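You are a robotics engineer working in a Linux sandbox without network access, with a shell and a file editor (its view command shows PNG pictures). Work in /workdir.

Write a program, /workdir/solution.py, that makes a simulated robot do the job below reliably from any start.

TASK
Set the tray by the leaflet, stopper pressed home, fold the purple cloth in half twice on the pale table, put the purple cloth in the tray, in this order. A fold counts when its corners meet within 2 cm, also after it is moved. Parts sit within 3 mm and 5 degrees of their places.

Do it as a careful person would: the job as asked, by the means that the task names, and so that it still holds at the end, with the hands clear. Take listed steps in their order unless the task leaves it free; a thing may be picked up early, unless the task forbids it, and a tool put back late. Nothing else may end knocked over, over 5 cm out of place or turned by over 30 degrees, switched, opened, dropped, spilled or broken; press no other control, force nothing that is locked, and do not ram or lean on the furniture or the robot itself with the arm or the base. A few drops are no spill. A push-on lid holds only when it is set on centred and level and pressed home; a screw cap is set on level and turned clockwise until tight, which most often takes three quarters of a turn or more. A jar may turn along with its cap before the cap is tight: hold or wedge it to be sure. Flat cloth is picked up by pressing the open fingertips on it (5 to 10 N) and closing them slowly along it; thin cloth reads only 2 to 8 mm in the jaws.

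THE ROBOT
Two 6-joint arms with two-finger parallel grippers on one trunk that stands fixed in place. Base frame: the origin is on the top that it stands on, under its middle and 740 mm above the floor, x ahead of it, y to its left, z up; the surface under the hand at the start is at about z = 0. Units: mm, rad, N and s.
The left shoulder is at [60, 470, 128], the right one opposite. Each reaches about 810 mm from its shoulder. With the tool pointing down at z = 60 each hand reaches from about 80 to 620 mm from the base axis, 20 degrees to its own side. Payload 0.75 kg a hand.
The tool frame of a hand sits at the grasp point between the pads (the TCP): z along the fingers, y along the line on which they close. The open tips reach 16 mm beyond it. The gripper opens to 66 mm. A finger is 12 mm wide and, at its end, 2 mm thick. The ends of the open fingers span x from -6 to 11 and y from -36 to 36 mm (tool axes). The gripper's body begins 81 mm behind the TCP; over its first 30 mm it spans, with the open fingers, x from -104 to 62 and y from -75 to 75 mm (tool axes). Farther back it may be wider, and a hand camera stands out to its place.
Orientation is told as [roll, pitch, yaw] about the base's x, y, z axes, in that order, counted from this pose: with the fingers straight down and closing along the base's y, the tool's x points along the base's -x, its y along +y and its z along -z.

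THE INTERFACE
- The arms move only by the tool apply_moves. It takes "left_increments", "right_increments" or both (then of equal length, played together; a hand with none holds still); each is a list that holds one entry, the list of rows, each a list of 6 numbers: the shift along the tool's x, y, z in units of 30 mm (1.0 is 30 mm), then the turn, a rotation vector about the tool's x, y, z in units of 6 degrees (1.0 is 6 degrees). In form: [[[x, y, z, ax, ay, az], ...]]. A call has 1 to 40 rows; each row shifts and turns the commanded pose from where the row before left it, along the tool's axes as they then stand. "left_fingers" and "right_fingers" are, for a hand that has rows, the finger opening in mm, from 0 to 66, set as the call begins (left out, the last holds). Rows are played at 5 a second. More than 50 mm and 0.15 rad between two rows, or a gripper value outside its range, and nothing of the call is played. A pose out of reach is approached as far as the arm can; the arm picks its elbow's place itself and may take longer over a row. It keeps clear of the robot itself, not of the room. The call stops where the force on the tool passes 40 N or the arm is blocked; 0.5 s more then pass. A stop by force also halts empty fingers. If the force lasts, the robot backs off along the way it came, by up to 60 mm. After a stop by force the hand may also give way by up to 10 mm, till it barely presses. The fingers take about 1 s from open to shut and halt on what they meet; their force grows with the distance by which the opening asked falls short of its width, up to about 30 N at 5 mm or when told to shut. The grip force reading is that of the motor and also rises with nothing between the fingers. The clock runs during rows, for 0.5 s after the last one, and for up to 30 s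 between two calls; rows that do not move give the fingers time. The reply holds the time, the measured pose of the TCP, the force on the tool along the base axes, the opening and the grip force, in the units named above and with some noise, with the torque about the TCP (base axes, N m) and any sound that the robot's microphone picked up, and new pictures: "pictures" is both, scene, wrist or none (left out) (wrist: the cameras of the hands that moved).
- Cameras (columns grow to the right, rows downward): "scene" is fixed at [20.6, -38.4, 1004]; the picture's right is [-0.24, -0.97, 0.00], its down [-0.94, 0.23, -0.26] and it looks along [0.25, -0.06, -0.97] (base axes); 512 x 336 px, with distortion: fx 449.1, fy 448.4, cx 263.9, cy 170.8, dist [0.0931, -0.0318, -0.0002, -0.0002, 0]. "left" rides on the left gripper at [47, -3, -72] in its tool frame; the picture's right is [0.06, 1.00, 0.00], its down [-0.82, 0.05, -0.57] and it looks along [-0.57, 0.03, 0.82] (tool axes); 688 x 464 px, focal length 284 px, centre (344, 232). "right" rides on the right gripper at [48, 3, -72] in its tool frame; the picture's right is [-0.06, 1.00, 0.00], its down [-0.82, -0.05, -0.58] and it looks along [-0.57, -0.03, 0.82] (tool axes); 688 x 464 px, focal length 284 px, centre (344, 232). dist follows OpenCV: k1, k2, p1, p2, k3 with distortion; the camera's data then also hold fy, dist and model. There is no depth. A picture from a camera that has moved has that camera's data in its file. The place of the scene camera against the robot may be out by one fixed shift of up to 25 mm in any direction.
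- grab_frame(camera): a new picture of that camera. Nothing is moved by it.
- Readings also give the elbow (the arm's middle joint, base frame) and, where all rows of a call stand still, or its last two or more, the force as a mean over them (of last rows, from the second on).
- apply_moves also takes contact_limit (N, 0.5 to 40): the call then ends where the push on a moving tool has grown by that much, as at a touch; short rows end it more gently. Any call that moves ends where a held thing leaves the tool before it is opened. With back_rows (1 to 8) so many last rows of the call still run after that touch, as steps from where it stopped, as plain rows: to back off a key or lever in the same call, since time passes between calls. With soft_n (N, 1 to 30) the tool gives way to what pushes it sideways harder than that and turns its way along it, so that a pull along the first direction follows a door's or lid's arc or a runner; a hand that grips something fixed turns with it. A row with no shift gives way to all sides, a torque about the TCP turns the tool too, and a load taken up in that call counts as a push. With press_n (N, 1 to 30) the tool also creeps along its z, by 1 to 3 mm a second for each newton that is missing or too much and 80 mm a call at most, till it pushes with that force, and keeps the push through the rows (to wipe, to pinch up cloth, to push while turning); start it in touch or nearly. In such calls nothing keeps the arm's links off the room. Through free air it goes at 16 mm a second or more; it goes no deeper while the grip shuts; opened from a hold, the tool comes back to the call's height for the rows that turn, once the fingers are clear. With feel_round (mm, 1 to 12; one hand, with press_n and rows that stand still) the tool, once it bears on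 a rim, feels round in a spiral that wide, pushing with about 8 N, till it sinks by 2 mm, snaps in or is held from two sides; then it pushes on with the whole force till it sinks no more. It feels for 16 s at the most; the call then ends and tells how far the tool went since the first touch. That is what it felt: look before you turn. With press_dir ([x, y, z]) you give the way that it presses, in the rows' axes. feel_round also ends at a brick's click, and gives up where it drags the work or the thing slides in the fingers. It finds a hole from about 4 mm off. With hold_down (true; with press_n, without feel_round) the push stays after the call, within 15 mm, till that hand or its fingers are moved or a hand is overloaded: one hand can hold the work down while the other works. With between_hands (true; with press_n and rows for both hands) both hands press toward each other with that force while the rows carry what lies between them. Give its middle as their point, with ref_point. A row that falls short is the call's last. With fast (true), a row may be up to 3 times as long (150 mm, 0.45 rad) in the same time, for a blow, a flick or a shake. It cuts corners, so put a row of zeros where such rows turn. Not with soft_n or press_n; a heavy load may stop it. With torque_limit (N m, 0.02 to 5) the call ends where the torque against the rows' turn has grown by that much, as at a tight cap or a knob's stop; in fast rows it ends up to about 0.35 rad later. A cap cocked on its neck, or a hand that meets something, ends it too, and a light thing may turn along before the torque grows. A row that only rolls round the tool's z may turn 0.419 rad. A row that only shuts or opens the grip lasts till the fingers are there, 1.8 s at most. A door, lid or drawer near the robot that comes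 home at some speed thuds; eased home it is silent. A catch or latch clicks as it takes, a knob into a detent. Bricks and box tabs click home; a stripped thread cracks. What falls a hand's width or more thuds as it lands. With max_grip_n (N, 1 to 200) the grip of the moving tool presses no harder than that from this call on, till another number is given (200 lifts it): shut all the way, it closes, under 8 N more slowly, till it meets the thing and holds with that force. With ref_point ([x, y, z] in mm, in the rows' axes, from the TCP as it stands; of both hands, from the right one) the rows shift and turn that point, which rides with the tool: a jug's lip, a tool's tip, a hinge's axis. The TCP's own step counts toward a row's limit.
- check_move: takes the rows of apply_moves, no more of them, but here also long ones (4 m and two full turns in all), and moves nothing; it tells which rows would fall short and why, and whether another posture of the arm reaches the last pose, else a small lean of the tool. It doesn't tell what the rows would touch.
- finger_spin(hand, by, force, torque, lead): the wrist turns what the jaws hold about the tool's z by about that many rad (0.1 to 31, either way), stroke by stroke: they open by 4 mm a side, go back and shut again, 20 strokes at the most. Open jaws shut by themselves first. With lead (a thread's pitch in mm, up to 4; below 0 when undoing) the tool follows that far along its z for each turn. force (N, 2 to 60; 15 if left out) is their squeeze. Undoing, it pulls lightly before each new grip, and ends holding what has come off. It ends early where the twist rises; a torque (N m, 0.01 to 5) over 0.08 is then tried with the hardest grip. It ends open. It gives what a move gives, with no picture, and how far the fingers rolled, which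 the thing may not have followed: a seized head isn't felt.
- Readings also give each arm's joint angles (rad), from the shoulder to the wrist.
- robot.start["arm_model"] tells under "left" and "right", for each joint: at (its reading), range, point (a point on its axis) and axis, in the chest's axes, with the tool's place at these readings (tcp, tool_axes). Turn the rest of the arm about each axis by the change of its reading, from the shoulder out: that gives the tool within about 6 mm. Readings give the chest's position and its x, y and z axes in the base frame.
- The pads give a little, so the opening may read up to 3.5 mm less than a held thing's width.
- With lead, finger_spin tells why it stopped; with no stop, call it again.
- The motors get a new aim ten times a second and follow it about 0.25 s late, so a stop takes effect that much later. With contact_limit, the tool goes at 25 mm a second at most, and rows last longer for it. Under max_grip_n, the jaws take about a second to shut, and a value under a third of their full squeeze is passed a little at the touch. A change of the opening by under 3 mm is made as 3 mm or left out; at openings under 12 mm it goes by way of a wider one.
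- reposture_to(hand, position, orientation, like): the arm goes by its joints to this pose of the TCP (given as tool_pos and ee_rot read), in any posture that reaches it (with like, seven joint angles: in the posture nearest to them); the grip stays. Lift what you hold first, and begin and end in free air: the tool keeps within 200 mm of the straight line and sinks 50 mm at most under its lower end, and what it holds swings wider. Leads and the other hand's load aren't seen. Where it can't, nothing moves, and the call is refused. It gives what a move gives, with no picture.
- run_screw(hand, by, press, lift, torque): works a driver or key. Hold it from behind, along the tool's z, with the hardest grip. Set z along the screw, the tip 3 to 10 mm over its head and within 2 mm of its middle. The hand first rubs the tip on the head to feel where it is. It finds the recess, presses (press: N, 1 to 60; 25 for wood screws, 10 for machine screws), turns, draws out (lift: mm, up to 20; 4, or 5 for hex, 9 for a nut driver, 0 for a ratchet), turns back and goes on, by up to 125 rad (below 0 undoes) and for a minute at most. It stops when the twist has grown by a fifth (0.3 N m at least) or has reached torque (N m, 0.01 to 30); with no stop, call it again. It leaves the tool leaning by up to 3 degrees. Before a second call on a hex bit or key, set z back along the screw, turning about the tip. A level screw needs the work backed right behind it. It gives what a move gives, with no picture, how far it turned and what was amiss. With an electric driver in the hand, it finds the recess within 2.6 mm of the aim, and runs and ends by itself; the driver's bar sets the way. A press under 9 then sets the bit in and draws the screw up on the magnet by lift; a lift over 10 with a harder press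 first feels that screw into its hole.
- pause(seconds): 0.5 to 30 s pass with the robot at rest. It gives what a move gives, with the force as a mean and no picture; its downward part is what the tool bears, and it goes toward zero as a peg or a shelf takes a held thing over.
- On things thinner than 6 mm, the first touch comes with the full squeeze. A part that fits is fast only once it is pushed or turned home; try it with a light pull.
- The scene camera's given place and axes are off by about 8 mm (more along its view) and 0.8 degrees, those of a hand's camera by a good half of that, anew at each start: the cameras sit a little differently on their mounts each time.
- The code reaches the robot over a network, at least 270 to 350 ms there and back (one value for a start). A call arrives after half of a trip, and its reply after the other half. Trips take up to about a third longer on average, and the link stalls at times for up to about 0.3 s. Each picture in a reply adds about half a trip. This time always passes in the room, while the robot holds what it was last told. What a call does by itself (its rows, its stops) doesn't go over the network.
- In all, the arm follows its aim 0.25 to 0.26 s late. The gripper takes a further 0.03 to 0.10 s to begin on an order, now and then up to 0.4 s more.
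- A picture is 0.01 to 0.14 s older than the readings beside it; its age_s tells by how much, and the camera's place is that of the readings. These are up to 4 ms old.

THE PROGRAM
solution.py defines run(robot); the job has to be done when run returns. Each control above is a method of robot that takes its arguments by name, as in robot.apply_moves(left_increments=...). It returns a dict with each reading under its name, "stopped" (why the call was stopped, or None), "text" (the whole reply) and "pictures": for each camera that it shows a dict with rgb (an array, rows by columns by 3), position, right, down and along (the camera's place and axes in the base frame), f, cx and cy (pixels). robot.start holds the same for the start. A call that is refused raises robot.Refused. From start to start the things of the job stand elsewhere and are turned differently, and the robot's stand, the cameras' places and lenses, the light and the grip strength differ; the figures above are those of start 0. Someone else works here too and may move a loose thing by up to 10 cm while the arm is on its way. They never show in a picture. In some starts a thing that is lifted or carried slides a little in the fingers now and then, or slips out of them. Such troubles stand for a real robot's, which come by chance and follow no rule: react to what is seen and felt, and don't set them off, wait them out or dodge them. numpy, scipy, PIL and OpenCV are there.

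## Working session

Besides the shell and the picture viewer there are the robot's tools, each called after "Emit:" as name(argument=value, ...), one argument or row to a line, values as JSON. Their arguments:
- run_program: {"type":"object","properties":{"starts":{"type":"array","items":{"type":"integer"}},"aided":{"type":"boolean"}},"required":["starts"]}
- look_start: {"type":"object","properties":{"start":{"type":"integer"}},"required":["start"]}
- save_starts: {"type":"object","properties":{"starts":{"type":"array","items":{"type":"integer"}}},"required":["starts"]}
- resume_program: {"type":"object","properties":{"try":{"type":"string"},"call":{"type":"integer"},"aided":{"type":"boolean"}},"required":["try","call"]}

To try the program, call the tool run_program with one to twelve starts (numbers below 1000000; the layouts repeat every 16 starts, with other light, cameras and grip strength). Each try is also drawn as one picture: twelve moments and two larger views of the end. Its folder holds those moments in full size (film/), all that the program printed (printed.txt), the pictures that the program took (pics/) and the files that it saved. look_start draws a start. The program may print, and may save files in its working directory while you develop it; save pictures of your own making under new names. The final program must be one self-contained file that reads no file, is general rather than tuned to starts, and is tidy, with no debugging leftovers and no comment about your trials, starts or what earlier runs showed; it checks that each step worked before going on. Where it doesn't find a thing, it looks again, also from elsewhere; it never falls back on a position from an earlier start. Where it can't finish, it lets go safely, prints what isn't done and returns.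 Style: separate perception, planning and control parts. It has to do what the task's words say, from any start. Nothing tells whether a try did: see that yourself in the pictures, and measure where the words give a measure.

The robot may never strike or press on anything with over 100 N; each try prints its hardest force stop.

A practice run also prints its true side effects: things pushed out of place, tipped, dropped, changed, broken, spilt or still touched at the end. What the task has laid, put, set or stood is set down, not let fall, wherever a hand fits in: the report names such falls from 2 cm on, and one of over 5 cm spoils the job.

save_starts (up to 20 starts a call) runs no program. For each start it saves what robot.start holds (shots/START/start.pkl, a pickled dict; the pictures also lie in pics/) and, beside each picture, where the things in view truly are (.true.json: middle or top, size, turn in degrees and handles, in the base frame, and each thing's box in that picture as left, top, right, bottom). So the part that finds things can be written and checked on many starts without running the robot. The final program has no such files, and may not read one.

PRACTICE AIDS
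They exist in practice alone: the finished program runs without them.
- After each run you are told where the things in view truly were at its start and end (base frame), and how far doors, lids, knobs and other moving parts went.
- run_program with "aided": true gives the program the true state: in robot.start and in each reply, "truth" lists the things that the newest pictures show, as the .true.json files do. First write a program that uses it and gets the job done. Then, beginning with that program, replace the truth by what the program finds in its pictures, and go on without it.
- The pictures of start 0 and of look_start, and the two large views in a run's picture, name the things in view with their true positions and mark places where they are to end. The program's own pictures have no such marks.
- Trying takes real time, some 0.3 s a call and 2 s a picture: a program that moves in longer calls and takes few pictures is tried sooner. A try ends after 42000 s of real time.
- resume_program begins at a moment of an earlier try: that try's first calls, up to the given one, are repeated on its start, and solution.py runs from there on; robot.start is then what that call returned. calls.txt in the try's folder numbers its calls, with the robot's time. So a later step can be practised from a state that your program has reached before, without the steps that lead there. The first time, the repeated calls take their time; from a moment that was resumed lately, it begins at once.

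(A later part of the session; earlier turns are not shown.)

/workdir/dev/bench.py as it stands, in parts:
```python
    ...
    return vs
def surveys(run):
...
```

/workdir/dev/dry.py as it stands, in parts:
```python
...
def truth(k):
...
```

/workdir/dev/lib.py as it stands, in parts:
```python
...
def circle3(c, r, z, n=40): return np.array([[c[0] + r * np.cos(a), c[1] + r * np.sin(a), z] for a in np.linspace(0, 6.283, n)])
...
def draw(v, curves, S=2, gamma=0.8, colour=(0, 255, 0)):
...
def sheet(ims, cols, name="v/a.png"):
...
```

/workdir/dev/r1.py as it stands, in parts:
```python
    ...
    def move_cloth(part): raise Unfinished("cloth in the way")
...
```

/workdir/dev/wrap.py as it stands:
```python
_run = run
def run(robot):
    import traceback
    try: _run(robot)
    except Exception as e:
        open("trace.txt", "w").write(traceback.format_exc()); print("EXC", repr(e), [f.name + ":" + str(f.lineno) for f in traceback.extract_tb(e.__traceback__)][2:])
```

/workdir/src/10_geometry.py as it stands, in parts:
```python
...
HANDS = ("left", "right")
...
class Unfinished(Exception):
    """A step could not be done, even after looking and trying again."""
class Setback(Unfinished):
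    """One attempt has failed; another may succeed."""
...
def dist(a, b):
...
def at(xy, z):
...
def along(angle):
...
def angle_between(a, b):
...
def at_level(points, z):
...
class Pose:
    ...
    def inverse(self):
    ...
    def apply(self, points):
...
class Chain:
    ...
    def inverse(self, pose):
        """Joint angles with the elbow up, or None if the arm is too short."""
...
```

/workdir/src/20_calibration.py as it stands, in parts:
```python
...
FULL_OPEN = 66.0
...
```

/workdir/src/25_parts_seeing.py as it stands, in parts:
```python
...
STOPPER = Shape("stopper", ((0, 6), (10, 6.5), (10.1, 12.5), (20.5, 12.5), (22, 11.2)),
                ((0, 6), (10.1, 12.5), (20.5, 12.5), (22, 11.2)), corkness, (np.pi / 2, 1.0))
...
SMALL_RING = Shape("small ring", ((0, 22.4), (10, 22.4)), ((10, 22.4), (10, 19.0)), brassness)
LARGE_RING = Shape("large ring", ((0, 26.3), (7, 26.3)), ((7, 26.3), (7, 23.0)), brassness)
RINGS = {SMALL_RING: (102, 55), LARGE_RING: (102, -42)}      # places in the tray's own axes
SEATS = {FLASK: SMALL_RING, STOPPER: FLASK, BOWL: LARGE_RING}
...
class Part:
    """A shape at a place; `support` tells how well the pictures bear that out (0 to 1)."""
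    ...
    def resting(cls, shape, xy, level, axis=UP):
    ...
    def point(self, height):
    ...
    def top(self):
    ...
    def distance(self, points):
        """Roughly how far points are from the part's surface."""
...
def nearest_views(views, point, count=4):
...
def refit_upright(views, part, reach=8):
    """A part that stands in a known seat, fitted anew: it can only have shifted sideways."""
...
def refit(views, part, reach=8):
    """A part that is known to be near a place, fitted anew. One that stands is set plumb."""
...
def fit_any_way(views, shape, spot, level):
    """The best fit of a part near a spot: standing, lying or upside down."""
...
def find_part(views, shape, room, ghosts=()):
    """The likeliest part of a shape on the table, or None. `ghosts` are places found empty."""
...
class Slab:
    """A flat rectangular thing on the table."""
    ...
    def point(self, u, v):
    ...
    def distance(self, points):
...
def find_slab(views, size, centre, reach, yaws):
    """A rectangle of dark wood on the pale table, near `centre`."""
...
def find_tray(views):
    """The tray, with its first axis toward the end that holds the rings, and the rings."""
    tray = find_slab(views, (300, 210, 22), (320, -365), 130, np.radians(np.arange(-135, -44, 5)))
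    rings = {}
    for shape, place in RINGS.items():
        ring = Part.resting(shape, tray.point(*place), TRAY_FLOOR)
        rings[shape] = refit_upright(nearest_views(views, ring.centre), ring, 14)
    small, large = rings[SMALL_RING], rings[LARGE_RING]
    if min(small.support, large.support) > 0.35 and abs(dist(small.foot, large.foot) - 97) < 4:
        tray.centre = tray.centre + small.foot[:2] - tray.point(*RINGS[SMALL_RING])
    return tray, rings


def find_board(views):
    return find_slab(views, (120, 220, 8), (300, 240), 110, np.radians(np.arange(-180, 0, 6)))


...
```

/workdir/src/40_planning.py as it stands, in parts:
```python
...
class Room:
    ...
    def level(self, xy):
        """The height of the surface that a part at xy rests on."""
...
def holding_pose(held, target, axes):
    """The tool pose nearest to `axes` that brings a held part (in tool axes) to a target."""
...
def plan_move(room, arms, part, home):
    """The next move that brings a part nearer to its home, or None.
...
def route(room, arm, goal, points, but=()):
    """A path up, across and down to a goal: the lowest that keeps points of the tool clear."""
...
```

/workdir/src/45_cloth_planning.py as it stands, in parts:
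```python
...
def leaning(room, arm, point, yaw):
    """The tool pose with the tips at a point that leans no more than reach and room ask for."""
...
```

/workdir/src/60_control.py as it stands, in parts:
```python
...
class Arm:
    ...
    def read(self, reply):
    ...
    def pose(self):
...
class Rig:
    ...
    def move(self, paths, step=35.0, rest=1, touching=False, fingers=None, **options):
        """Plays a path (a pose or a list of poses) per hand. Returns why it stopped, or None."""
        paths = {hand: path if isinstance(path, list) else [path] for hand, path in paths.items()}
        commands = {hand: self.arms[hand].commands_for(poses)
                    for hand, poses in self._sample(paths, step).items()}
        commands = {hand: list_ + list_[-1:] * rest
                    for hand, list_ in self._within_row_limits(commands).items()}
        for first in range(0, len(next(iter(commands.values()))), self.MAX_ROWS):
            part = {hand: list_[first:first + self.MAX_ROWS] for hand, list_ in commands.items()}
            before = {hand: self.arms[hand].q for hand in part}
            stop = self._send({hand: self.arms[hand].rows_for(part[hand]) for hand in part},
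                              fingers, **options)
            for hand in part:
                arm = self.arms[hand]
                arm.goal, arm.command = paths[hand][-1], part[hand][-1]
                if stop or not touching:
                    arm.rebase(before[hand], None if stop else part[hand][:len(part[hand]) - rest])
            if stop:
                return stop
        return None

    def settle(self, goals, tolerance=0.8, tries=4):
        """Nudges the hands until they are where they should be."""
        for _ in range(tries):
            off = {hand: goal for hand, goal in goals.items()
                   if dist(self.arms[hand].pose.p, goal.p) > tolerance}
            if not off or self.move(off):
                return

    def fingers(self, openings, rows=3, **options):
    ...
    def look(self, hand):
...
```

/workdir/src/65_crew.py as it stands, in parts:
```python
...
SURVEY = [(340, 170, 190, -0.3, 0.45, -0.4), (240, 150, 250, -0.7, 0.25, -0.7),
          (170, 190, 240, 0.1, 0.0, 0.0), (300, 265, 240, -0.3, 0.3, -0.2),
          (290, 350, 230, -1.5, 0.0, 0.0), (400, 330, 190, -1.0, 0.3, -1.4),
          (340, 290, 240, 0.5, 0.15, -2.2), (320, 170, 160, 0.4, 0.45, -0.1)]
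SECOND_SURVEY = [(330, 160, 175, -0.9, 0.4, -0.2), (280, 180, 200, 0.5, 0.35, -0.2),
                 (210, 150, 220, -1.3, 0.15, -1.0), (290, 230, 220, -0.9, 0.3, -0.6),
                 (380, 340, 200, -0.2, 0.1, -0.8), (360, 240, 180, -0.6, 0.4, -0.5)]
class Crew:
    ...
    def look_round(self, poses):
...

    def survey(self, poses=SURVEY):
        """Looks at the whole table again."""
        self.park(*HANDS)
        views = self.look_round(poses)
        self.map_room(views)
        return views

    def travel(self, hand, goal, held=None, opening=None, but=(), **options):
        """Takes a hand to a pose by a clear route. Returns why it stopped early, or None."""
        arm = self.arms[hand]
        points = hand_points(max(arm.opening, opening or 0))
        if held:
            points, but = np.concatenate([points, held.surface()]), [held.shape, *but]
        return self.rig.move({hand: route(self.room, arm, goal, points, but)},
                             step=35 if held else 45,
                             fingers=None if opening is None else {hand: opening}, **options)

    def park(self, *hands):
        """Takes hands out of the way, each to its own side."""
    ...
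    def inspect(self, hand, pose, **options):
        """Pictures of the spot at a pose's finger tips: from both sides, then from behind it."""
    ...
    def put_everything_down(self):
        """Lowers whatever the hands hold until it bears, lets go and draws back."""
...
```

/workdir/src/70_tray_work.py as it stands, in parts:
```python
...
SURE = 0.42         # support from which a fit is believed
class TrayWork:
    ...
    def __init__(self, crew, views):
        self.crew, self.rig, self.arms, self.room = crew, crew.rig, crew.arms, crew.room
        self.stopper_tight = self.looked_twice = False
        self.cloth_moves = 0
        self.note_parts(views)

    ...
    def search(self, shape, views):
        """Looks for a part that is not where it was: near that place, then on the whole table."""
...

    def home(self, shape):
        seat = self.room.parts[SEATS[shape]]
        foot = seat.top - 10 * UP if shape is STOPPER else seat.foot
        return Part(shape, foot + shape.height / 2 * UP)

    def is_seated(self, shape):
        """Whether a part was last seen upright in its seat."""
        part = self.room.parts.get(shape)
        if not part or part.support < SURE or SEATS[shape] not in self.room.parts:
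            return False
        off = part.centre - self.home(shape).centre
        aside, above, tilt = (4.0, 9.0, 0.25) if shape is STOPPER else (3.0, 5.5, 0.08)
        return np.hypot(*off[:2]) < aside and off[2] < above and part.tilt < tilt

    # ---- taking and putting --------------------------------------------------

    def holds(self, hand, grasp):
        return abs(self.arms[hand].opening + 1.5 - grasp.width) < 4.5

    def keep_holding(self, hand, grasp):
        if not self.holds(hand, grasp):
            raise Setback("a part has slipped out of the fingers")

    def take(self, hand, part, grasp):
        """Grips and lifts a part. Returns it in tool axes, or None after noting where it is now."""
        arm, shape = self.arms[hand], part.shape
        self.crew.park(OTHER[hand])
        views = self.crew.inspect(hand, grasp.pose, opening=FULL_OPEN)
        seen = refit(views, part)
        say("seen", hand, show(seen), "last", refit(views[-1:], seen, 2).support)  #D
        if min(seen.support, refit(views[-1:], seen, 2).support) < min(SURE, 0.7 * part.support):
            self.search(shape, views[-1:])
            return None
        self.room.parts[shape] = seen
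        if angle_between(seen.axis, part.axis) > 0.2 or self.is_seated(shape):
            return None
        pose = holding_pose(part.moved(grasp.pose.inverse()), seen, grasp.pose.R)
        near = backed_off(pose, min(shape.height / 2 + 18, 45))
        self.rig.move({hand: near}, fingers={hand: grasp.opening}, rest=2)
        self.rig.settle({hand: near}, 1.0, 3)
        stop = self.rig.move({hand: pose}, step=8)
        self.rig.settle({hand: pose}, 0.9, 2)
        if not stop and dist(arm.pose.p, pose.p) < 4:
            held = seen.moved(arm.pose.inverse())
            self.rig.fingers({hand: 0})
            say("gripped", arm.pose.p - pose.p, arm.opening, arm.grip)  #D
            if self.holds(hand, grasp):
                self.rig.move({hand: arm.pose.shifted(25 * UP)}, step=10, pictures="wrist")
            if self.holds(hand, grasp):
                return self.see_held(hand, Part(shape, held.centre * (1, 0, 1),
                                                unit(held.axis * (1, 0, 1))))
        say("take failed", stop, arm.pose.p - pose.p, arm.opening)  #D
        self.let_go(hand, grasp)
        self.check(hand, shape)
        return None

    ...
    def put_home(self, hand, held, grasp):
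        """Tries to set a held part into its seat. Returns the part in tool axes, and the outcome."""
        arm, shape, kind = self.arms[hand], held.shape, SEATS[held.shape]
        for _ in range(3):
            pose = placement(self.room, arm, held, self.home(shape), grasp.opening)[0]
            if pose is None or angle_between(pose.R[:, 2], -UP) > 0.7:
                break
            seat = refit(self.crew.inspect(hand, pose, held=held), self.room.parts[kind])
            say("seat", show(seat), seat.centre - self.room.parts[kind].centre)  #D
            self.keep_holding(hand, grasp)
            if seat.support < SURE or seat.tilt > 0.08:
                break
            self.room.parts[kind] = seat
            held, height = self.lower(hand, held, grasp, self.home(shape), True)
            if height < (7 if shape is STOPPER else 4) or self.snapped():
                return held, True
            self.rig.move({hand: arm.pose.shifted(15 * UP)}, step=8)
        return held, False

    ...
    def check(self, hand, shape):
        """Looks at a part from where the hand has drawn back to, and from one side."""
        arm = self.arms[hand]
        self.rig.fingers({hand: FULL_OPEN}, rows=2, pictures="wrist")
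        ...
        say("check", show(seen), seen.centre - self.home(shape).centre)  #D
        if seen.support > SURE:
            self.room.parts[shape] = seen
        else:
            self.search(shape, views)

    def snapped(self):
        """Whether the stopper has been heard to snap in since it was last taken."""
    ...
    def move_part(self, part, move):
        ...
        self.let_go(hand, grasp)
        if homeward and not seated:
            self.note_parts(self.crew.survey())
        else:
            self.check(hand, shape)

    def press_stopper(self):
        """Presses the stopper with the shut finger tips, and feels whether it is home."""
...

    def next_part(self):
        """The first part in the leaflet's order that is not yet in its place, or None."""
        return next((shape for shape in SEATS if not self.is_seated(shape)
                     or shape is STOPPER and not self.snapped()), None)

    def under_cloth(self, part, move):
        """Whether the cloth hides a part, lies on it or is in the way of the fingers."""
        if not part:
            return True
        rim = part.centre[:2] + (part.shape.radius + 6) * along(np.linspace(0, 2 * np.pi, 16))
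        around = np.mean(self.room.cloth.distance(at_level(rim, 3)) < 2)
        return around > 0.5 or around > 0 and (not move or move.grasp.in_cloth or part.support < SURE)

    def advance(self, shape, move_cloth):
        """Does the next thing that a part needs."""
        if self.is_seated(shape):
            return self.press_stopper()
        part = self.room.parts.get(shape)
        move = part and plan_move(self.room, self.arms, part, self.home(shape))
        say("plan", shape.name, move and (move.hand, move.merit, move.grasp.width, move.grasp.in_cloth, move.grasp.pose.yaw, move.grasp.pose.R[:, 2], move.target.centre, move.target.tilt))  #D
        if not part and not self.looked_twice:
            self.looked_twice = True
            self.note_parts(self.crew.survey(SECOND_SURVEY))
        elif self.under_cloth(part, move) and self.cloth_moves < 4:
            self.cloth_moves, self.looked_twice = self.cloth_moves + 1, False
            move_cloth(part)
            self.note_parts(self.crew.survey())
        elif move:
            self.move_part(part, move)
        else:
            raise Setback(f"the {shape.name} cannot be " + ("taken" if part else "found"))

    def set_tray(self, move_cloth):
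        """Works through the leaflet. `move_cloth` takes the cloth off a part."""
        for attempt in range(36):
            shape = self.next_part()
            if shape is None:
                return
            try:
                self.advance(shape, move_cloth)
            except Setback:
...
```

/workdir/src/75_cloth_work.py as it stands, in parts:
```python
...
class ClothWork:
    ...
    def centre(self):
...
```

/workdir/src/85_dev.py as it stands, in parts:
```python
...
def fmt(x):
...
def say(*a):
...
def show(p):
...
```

```bash
cd /workdir && cat > dev/b2.py <<'E'
exec(open('/workdir/dev/bench.py').read())
from multiprocessing import Pool
def job(run):
    out=[]
    for vs in surveys(run)[:4]:
        if len(vs)<16: continue
        T=vs[-1].truth["compress tray"]; t=Slab((300,210,22),np.array(T["centre"][:2],float),np.radians(T["yaw"]))
        raw=find_slab(vs, (300, 210, 22), (320, -365), 130, np.radians(np.arange(-135, -44, 5))); tray,rings=find_tray(vs)
        out.append(f"{run} {vs[0].name[:4]} raw {fmt(raw.centre-t.centre)} {np.degrees(raw.yaw-t.yaw):.1f} s{raw.support:.2f} fin {fmt(tray.centre-t.centre)} "+" ".join(f"{fmt(r.foot-at(t.point(*RINGS[s]),8))} {r.support:.2f}" for s,r in rings.items()))
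    return out
with Pool(2) as P:
    for o in P.map(job,["030_start10","030_start4","030_start7","030_start0","030_start2","030_start12","027_start1","027_start5","027_start15","029_start3"],1): print("\n".join(o))
E
python3 dev/b2.py; cat > /tmp/a.py <<'E'
exec(open('/workdir/dev/bench.py').read())
vs=surveys("030_start4")[0]; tray,rings=find_tray(vs)
R=np.array([at(tray.point(u*150,v*105),22) for u,v in ((1,1),(1,-1),(-1,-1),(-1,1),(1,1))])
R=np.concatenate([np.linspace(a,b,20) for a,b in zip(R,R[1:])])
sheet([cv2.resize(draw(v,[R[(v.camera.inverse().apply(R)[:,2]>30)]]+[circle3(r.centre,r.shape.radius,r.top[2]) for r in rings.values()],1),None,fx=.62,fy=.62,interpolation=cv2.INTER_AREA) for v in vs if v.hand=="right"],4)
E
python3 /tmp/a.py
```

```text
030_start10 d001 raw [-1.5 0.6] -0.3 s0.75 fin [-1.5 0.6] [-1.8 -3.1 1.5] 0.74 [-3.4 7.8 3.0] 0.28
030_start10 d098 raw [-1.4 0.0] -0.1 s0.74 fin [-2.3 -2.6] [-2.5 -2.8 3.0] 0.62 [-1.9 -1.6 0.0] 0.60
030_start10 d117 raw [-1.4 0.4] -0.3 s0.74 fin [-2.1 -2.1] [-2.5 -2.6 3.0] 0.62 [-1.8 -1.3 0.0] 0.64
030_start10 d136 raw [-2.0 0.2] -0.2 s0.74 fin [-2.1 -2.8] [-2.4 -3.1 3.0] 0.62 [-1.6 -2.3 0.0] 0.62
030_start4 d001 raw [0.8 0.2] -0.3 s0.75 fin [0.0 15.1] [-0.5 14.7 1.5] 0.41 [0.9 -2.0 0.0] 0.66
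030_start4 d024 raw [0.4 0.6] -0.0 s0.77 fin [3.1 -4.7] [3.0 -4.8 -3.0] 0.61 [0.8 -1.0 1.5] 0.61
030_start4 d103 raw [1.2 1.0] -0.0 s0.75 fin [2.5 -3.4] [2.5 -3.4 1.5] 0.49 [0.2 -2.7 -1.5] 0.61
030_start7 d001 raw [4.8 7.2] 1.4 s0.73 fin [6.4 4.3] [8.5 6.3 0.0] 0.78 [9.0 6.0 1.5] 0.67
030_start7 d017 raw [6.2 -0.9] 0.5 s0.76 fin [7.5 5.7] [8.2 6.3 0.0] 0.78 [9.4 5.4 1.5] 0.67
030_start7 d088 raw [6.6 1.5] 1.0 s0.73 fin [7.0 4.9] [8.5 6.4 1.5] 0.63 [8.8 5.2 -1.5] 0.72
030_start7 d159 raw [5.9 0.5] 1.6 s0.73 fin [6.6 5.6] [8.9 7.7 1.5] 0.63 [10.4 4.3 -3.0] 0.68
030_start0 d001 raw [-4.5 -6.2] 0.1 s0.78 fin [-2.4 -4.1] [-2.1 -3.9 -3.0] 0.63 [-3.3 0.0 3.0] 0.65
030_start2 d001 raw [-0.4 -5.9] -0.2 s0.78 fin [0.3 -0.6] [0.0 -0.8 0.0] 0.71 [0.2 1.5 3.0] 0.65
030_start12 d001 raw [-16.0 0.4] -0.6 s0.75 fin [-15.2 -3.3] [-16.1 -4.2 0.0] 0.69 [-16.9 -1.8 0.0] 0.48
027_start1 d001 raw [-1.1 4.8] 0.1 s0.73 fin [-1.5 2.2] [-1.3 2.4 3.0] 0.70 [0.8 1.7 -1.5] 0.60
027_start5 d001 raw [-9.1 -4.4] -0.6 s0.79 fin [-3.9 -2.5] [-5.1 -2.7 -3.0] 0.61 [-6.5 3.2 3.0] 0.58
027_start15 d001 raw [-6.1 -6.9] -1.0 s0.80 fin [-3.4 -2.3] [-5.0 -3.5 -3.0] 0.65 [-5.8 1.3 -3.0] 0.60
029_start3 d001 raw [-5.1 -9.0] -0.6 s0.77 fin [-1.8 -3.8] [-2.9 -4.4 0.0] 0.75 [-3.4 -3.7 0.0] 0.66
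```

View /workdir/v/a.png

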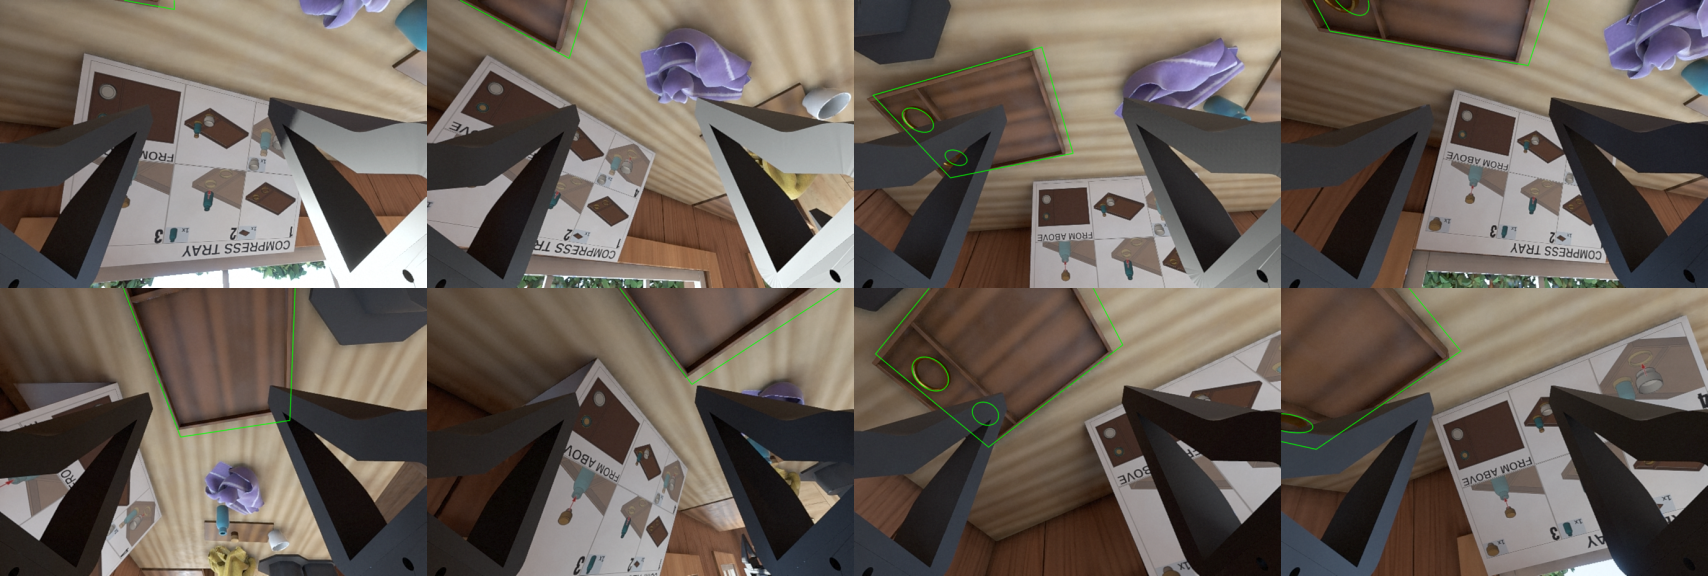

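```bash
cd /workdir && grep -n "out of reach" runs/030_start12/log.txt | cut -c1-330; sed -n 233,238p runs/030_start12/calls.txt; python3 - <<'E'
p='src/25_parts_seeing.py'; s=open(p).read()
a=s.index("    rings = {}\n    for shape, place in RINGS"); b=s.index("def find_board")
s=s[:a]+'''    rings = {shape: Part.resting(shape, tray.point(*place), TRAY_FLOOR) for shape, place in RINGS.items()}
    seen = [refit_upright(nearest_views(views, ring.centre), ring, 10) for ring in rings.values()]
    shifts = [ring.centre - rings[ring.shape].centre for ring in seen if ring.support > 0.55]
    shift = np.mean(shifts, axis=0)[:2] if shifts else np.zeros(2)
    tray.centre = tray.centre + shift
    return tray, {shape: Part(shape, ring.centre + at(shift, 0)) for shape, ring in rings.items()}


'''+s[b:]
open(p,'w').write(s)

p='src/65_crew.py'; s=open(p).read()
s=s.replace('''(340, 290, 240, 0.5, 0.15, -2.2), (320, 170, 160, 0.4, 0.45, -0.1)]''','''(340, 290, 240, 0.5, 0.15, -2.2), (330, 370, 220, 1.4, 0.0, 0.0),
          (320, 170, 160, 0.4, 0.45, -0.1)]''')
s=s.replace('''    def survey(self, poses=SURVEY):
        """Looks at the whole table again."""
        self.park(*HANDS)
        views = self.look_round(poses)
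''','''    def survey(self, thorough=False):
        """Looks at the whole table again."""
        self.park(*HANDS)
        views = self.look_round(SURVEY + SECOND_SURVEY * thorough)
''')
s=s.replace('''        """Takes a hand to a pose by a clear route. Returns why it stopped early, or None."""''','''        """Takes a hand to a pose by a clear route."""''')
s=s.replace('''        return self.rig.move({hand: route(self.room, arm, goal, points, but)},
                             step=35 if held else 45,
                             fingers=None if opening is None else {hand: opening}, **options)''','''        self.rig.move({hand: route(self.room, arm, goal, points, but)}, step=35 if held else 45,
                      fingers=None if opening is None else {hand: opening}, **options)''')
open(p,'w').write(s)

p='src/60_control.py'; s=open(p).read()
s=s.replace('''        """Plays a path (a pose or a list of poses) per hand. Returns why it stopped, or None."""''','''        """Plays a path (a pose or a list of poses) per hand.

        A move that is meant to touch returns why it stopped, if it did; any other must not stop.
        """''')
s=s.replace('''            if stop:
                return stop
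        return None
''','''            if stop and not touching:
                raise Setback(f"a move was cut short: {stop}")
            if stop:
                return stop
        return None
''')
s=s.replace('''            if not off or self.move(off):
                return
''','''            if not off:
                return
            self.move(off)
''')
open(p,'w').write(s)

p='src/70_tray_work.py'; s=open(p).read()
a=s.index("        self.stopper_tight = self.looked_twice"); b=s.index("    def home(self")
s=s[:a]+'''        self.placed = set()         # the parts that a close look has shown in their seats
        self.misses = []            # the places where a close look did not show the part
        self.stopper_tight = False
        self.cloth_moves = 0
        self.note_parts(views)

    # ---- finding -------------------------------------------------------------

    def note_part(self, views, shape):
        """Records where the views show a part; if they do not show it, it is forgotten."""
        ghosts = [place for place in self.misses if self.missed(place) > 1]
        part = find_part(views, shape, self.room, ghosts)
        if SEATS[shape] in RINGS or SEATS[shape] in self.placed:
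            at_home = refit_upright(nearest_views(views, self.home(shape).centre), self.home(shape), 6)
            if at_home.support > max(SURE, part.support - 0.12 if part else 0):
                part = at_home
        self.room.parts.pop(shape, None)
        if part and part.support > 0.2:
            self.room.parts[shape] = part
        say("found", show(part))  #D

    def note_parts(self, views):
        for shape in SEATS:
            if shape in self.placed:
                self.room.parts[shape] = self.home(shape)
            else:
                self.note_part(views, shape)

    def look_again(self):
        """Surveys the table, and from more places if that does not show every part well."""
        for thorough in (False, True):
            self.note_parts(self.crew.survey(thorough))
            if all(shape in self.placed or shape in self.room.parts and self.room.parts[shape].support > 0.5
                   for shape in SEATS):
                return

    def missed(self, place):
        return sum(dist(place, miss) < 25 for miss in self.misses)

'''+s[b:]
a=s.index("    def is_seated"); b=s.index("    # ---- taking and putting")
s=s[:a]+'''    def is_seated(self, part):
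        """Whether a part is seen upright in its seat."""
        if part.support < SURE or SEATS[part.shape] not in self.room.parts:
            return False
        off = part.centre - self.home(part.shape).centre
        aside, above, tilt = (5.0, 9.0, 0.25) if part.shape is STOPPER else (4.0, 6.0, 0.08)
        return np.hypot(*off[:2]) < aside and off[2] < above and part.tilt < tilt

    def note_close(self, part):
        """Records a part as a close look shows it."""
        self.room.parts[part.shape] = part
        self.placed.discard(part.shape)
        if self.is_seated(part):
            self.placed.add(part.shape)

'''+s[b:]
a=s.index("        views = self.crew.inspect(hand, grasp.pose"); b=s.index("        pose = holding_pose(part.moved")
s=s[:a]+'''        views = self.crew.inspect(hand, grasp.pose, opening=FULL_OPEN)
        seen = refit(views, part)
        if seen.support < 0.62:
            other = fit_any_way(views, shape, part.centre[:2], self.room.level(part.centre[:2]))
            seen = other if other.support > seen.support + 0.04 else seen
        say("seen", hand, show(seen), "last", refit(views[-1:], seen, 2).support)  #D
        if min(seen.support, refit(views[-1:], seen, 2).support) < SURE:
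            self.misses.append(part.centre)
            self.look_again()
            return None
        self.note_close(seen)
        if angle_between(seen.axis, part.axis) > 0.2 or shape in self.placed:
            return None
'''+s[b:]
s=s.replace('''        stop = self.rig.move({hand: pose}, step=8)
        self.rig.settle({hand: pose}, 0.9, 2)
        if not stop and dist(arm.pose.p, pose.p) < 4:''','''        self.rig.move({hand: pose}, step=8)
        self.rig.settle({hand: pose}, 0.9, 2)
        if dist(arm.pose.p, pose.p) < 4:''').replace('say("take failed", stop, ','say("take failed", ')
s=s.replace('''            seat = refit(self.crew.inspect(hand, pose, held=held), self.room.parts[kind])
''','''            seat = refit_upright(self.crew.inspect(hand, pose, held=held), self.room.parts[kind], 14)
''')
s=s.replace('''            if seat.support < SURE or seat.tilt > 0.08:
                break
''','''            if seat.support < 0.56:
                self.placed.discard(kind)
                break
''')
s=s.replace('''        if seen.support > SURE:
            self.room.parts[shape] = seen
        else:
            self.search(shape, views)
''','''        self.note_close(seen)
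        if seen.support < SURE:
            self.look_again()
''')
s=s.replace('''        if homeward and not seated:
            self.note_parts(self.crew.survey())
''','''        if homeward and not seated:
            self.look_again()
''')
a=s.index("    def next_part"); 
s=s[:a]+'''    def next_part(self):
        """The first part in the leaflet's order that is not yet in its place, or None."""
        return next((shape for shape in SEATS if shape not in self.placed
                     or shape is STOPPER and not self.snapped()), None)

    def under_cloth(self, part, move):
        """Whether the cloth hides a part, lies on it or is in the way of the fingers."""
        if not part:
            return True
        rim = part.centre[:2] + (part.shape.radius + 10) * along(np.linspace(0, 2 * np.pi, 16))
        around = np.mean(self.room.cloth.distance(at_level(rim, 3)) < 2)
        return around > 0.4 or around > 0 and (not move or move.grasp.in_cloth or move.merit < -2
                                               or part.support < 0.55 or self.missed(part.centre))

    def advance(self, shape, move_cloth):
        """Does the next thing that a part needs."""
        if shape in self.placed:
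            return self.press_stopper()
        part = self.room.parts.get(shape)
        move = part and plan_move(self.room, self.arms, part, self.home(shape))
        say("plan", shape.name, move and (move.hand, move.merit, move.grasp.width, move.grasp.in_cloth, move.grasp.pose.yaw, move.grasp.pose.R[:, 2], move.target.centre, move.target.tilt))  #D
        if self.under_cloth(part, move) and self.cloth_moves < 4:
            self.cloth_moves, self.misses = self.cloth_moves + 1, []
            move_cloth(part)
            self.look_again()
        elif move:
            self.move_part(part, move)
        else:
            self.misses += [part.centre] if part else []
            raise Setback(f"the {shape.name} cannot be " + ("taken" if part else "found"))

    def set_tray(self, move_cloth):
        """Works through the leaflet. `move_cloth` takes the cloth off a part."""
        if any(shape not in self.room.parts or self.room.parts[shape].support < 0.3 for shape in SEATS):
            self.look_again()
        for _ in range(30):
            shape = self.next_part()
            if shape is None:
                return
            try:
                self.advance(shape, move_cloth)
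            except Setback:
                say("SETBACK", sys.exc_info()[1])  #D
                self.crew.put_everything_down()
                self.look_again()
        raise Unfinished(f"the {shape.name} is not in its place")

    def confirm(self):
        """Looks closely at all three parts, and strikes off those that are not in their seats."""
        middle = (self.room.parts[SMALL_RING].centre + self.room.parts[LARGE_RING].centre)[:2] / 2
        yaw, arm = self.room.tray.yaw, self.arms["right"]
        stands = [leaning(self.room, arm, at(middle - 75 * along(yaw + swerve), 150), yaw + swerve)
                  for swerve in (0.6, 0.0, -0.6)]
        views = [self.crew.look("right", stand, opening=FULL_OPEN) for stand in stands]
        for shape in SEATS:
            seen = refit_upright(views, self.home(shape), 8)
            say("confirm", show(seen), seen.centre - self.home(shape).centre)  #D
            if seen.support < SURE:
                self.placed.discard(shape)


'''
open(p,'w').write(s)
E
grep -n "search(\|is_seated\|looked_twice" src/*.py
```

```text
69:236 t=580   [stop] None (right hand out of reach, approached as far as the arm can: row 1 (row 1: the arm can't take that pose from this posture; short by 0.0 mm and 0.07 rad))
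233 568.0 s apply_moves
234 576.5 s apply_moves
235 577.9 s apply_moves
236 580.4 s apply_moves
237 582.2 s apply_moves
238 583.5 s apply_moves
src/70_tray_work.py:57:    def is_seated(self, part):
src/70_tray_work.py:69:        if self.is_seated(part):
```

```bash
cd /workdir; wc -l src/*.py dev/*.py; cat build.sh
```

```text
   176 src/10_geometry.py
   288 src/20_calibration.py
   368 src/25_parts_seeing.py
   139 src/30_cloth_seeing.py
   248 src/40_planning.py
    57 src/45_cloth_planning.py
   218 src/60_control.py
   129 src/65_crew.py
   297 src/70_tray_work.py
   230 src/75_cloth_work.py
    69 src/85_dev.py
    14 src/86_common.py
    17 dev/b1.py
    12 dev/b2.py
   103 dev/ba0.py
    95 dev/ba1.py
    17 dev/bench.py
    14 dev/c1.py
    10 dev/c2.py
    15 dev/col.py
    43 dev/collect.py
    29 dev/common.py
     6 dev/dc1.py
    57 dev/dry.py
    50 dev/dryc.py
    38 dev/e1.py
    14 dev/e10.py
    16 dev/e11.py
    14 dev/e12.py
    10 dev/e12b.py
    16 dev/e13.py
    16 dev/e13b.py
    17 dev/e14.py
     9 dev/e15.py
    17 dev/e2.py
    15 dev/e3.py
     9 dev/e4.py
    17 dev/e5.py
    25 dev/e6.py
     8 dev/e7.py
    18 dev/e8.py
    20 dev/e9.py
    39 dev/k0.py
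    51 dev/lib.py
     6 dev/r1.py
    29 dev/t1.py
    13 dev/t10.py
    10 dev/t11.py
    14 dev/t12.py
     7 dev/t13.py
    15 dev/t14.py
    27 dev/t2.py
    25 dev/t3.py
    13 dev/t4.py
    20 dev/t5.py
    10 dev/t6.py
    12 dev/t7.py
    22 dev/t8.py
     5 dev/t9.py
     6 dev/wrap.py
     7 dev/x1.py
    18 dev/x2.py
  3329 total
#!/bin/sh
# usage: build.sh dev/main.py  (dev build)
cd /workdir; cat src/[0-8]*.py "$1" dev/wrap.py > solution.py; python3 -m py_compile solution.py
```

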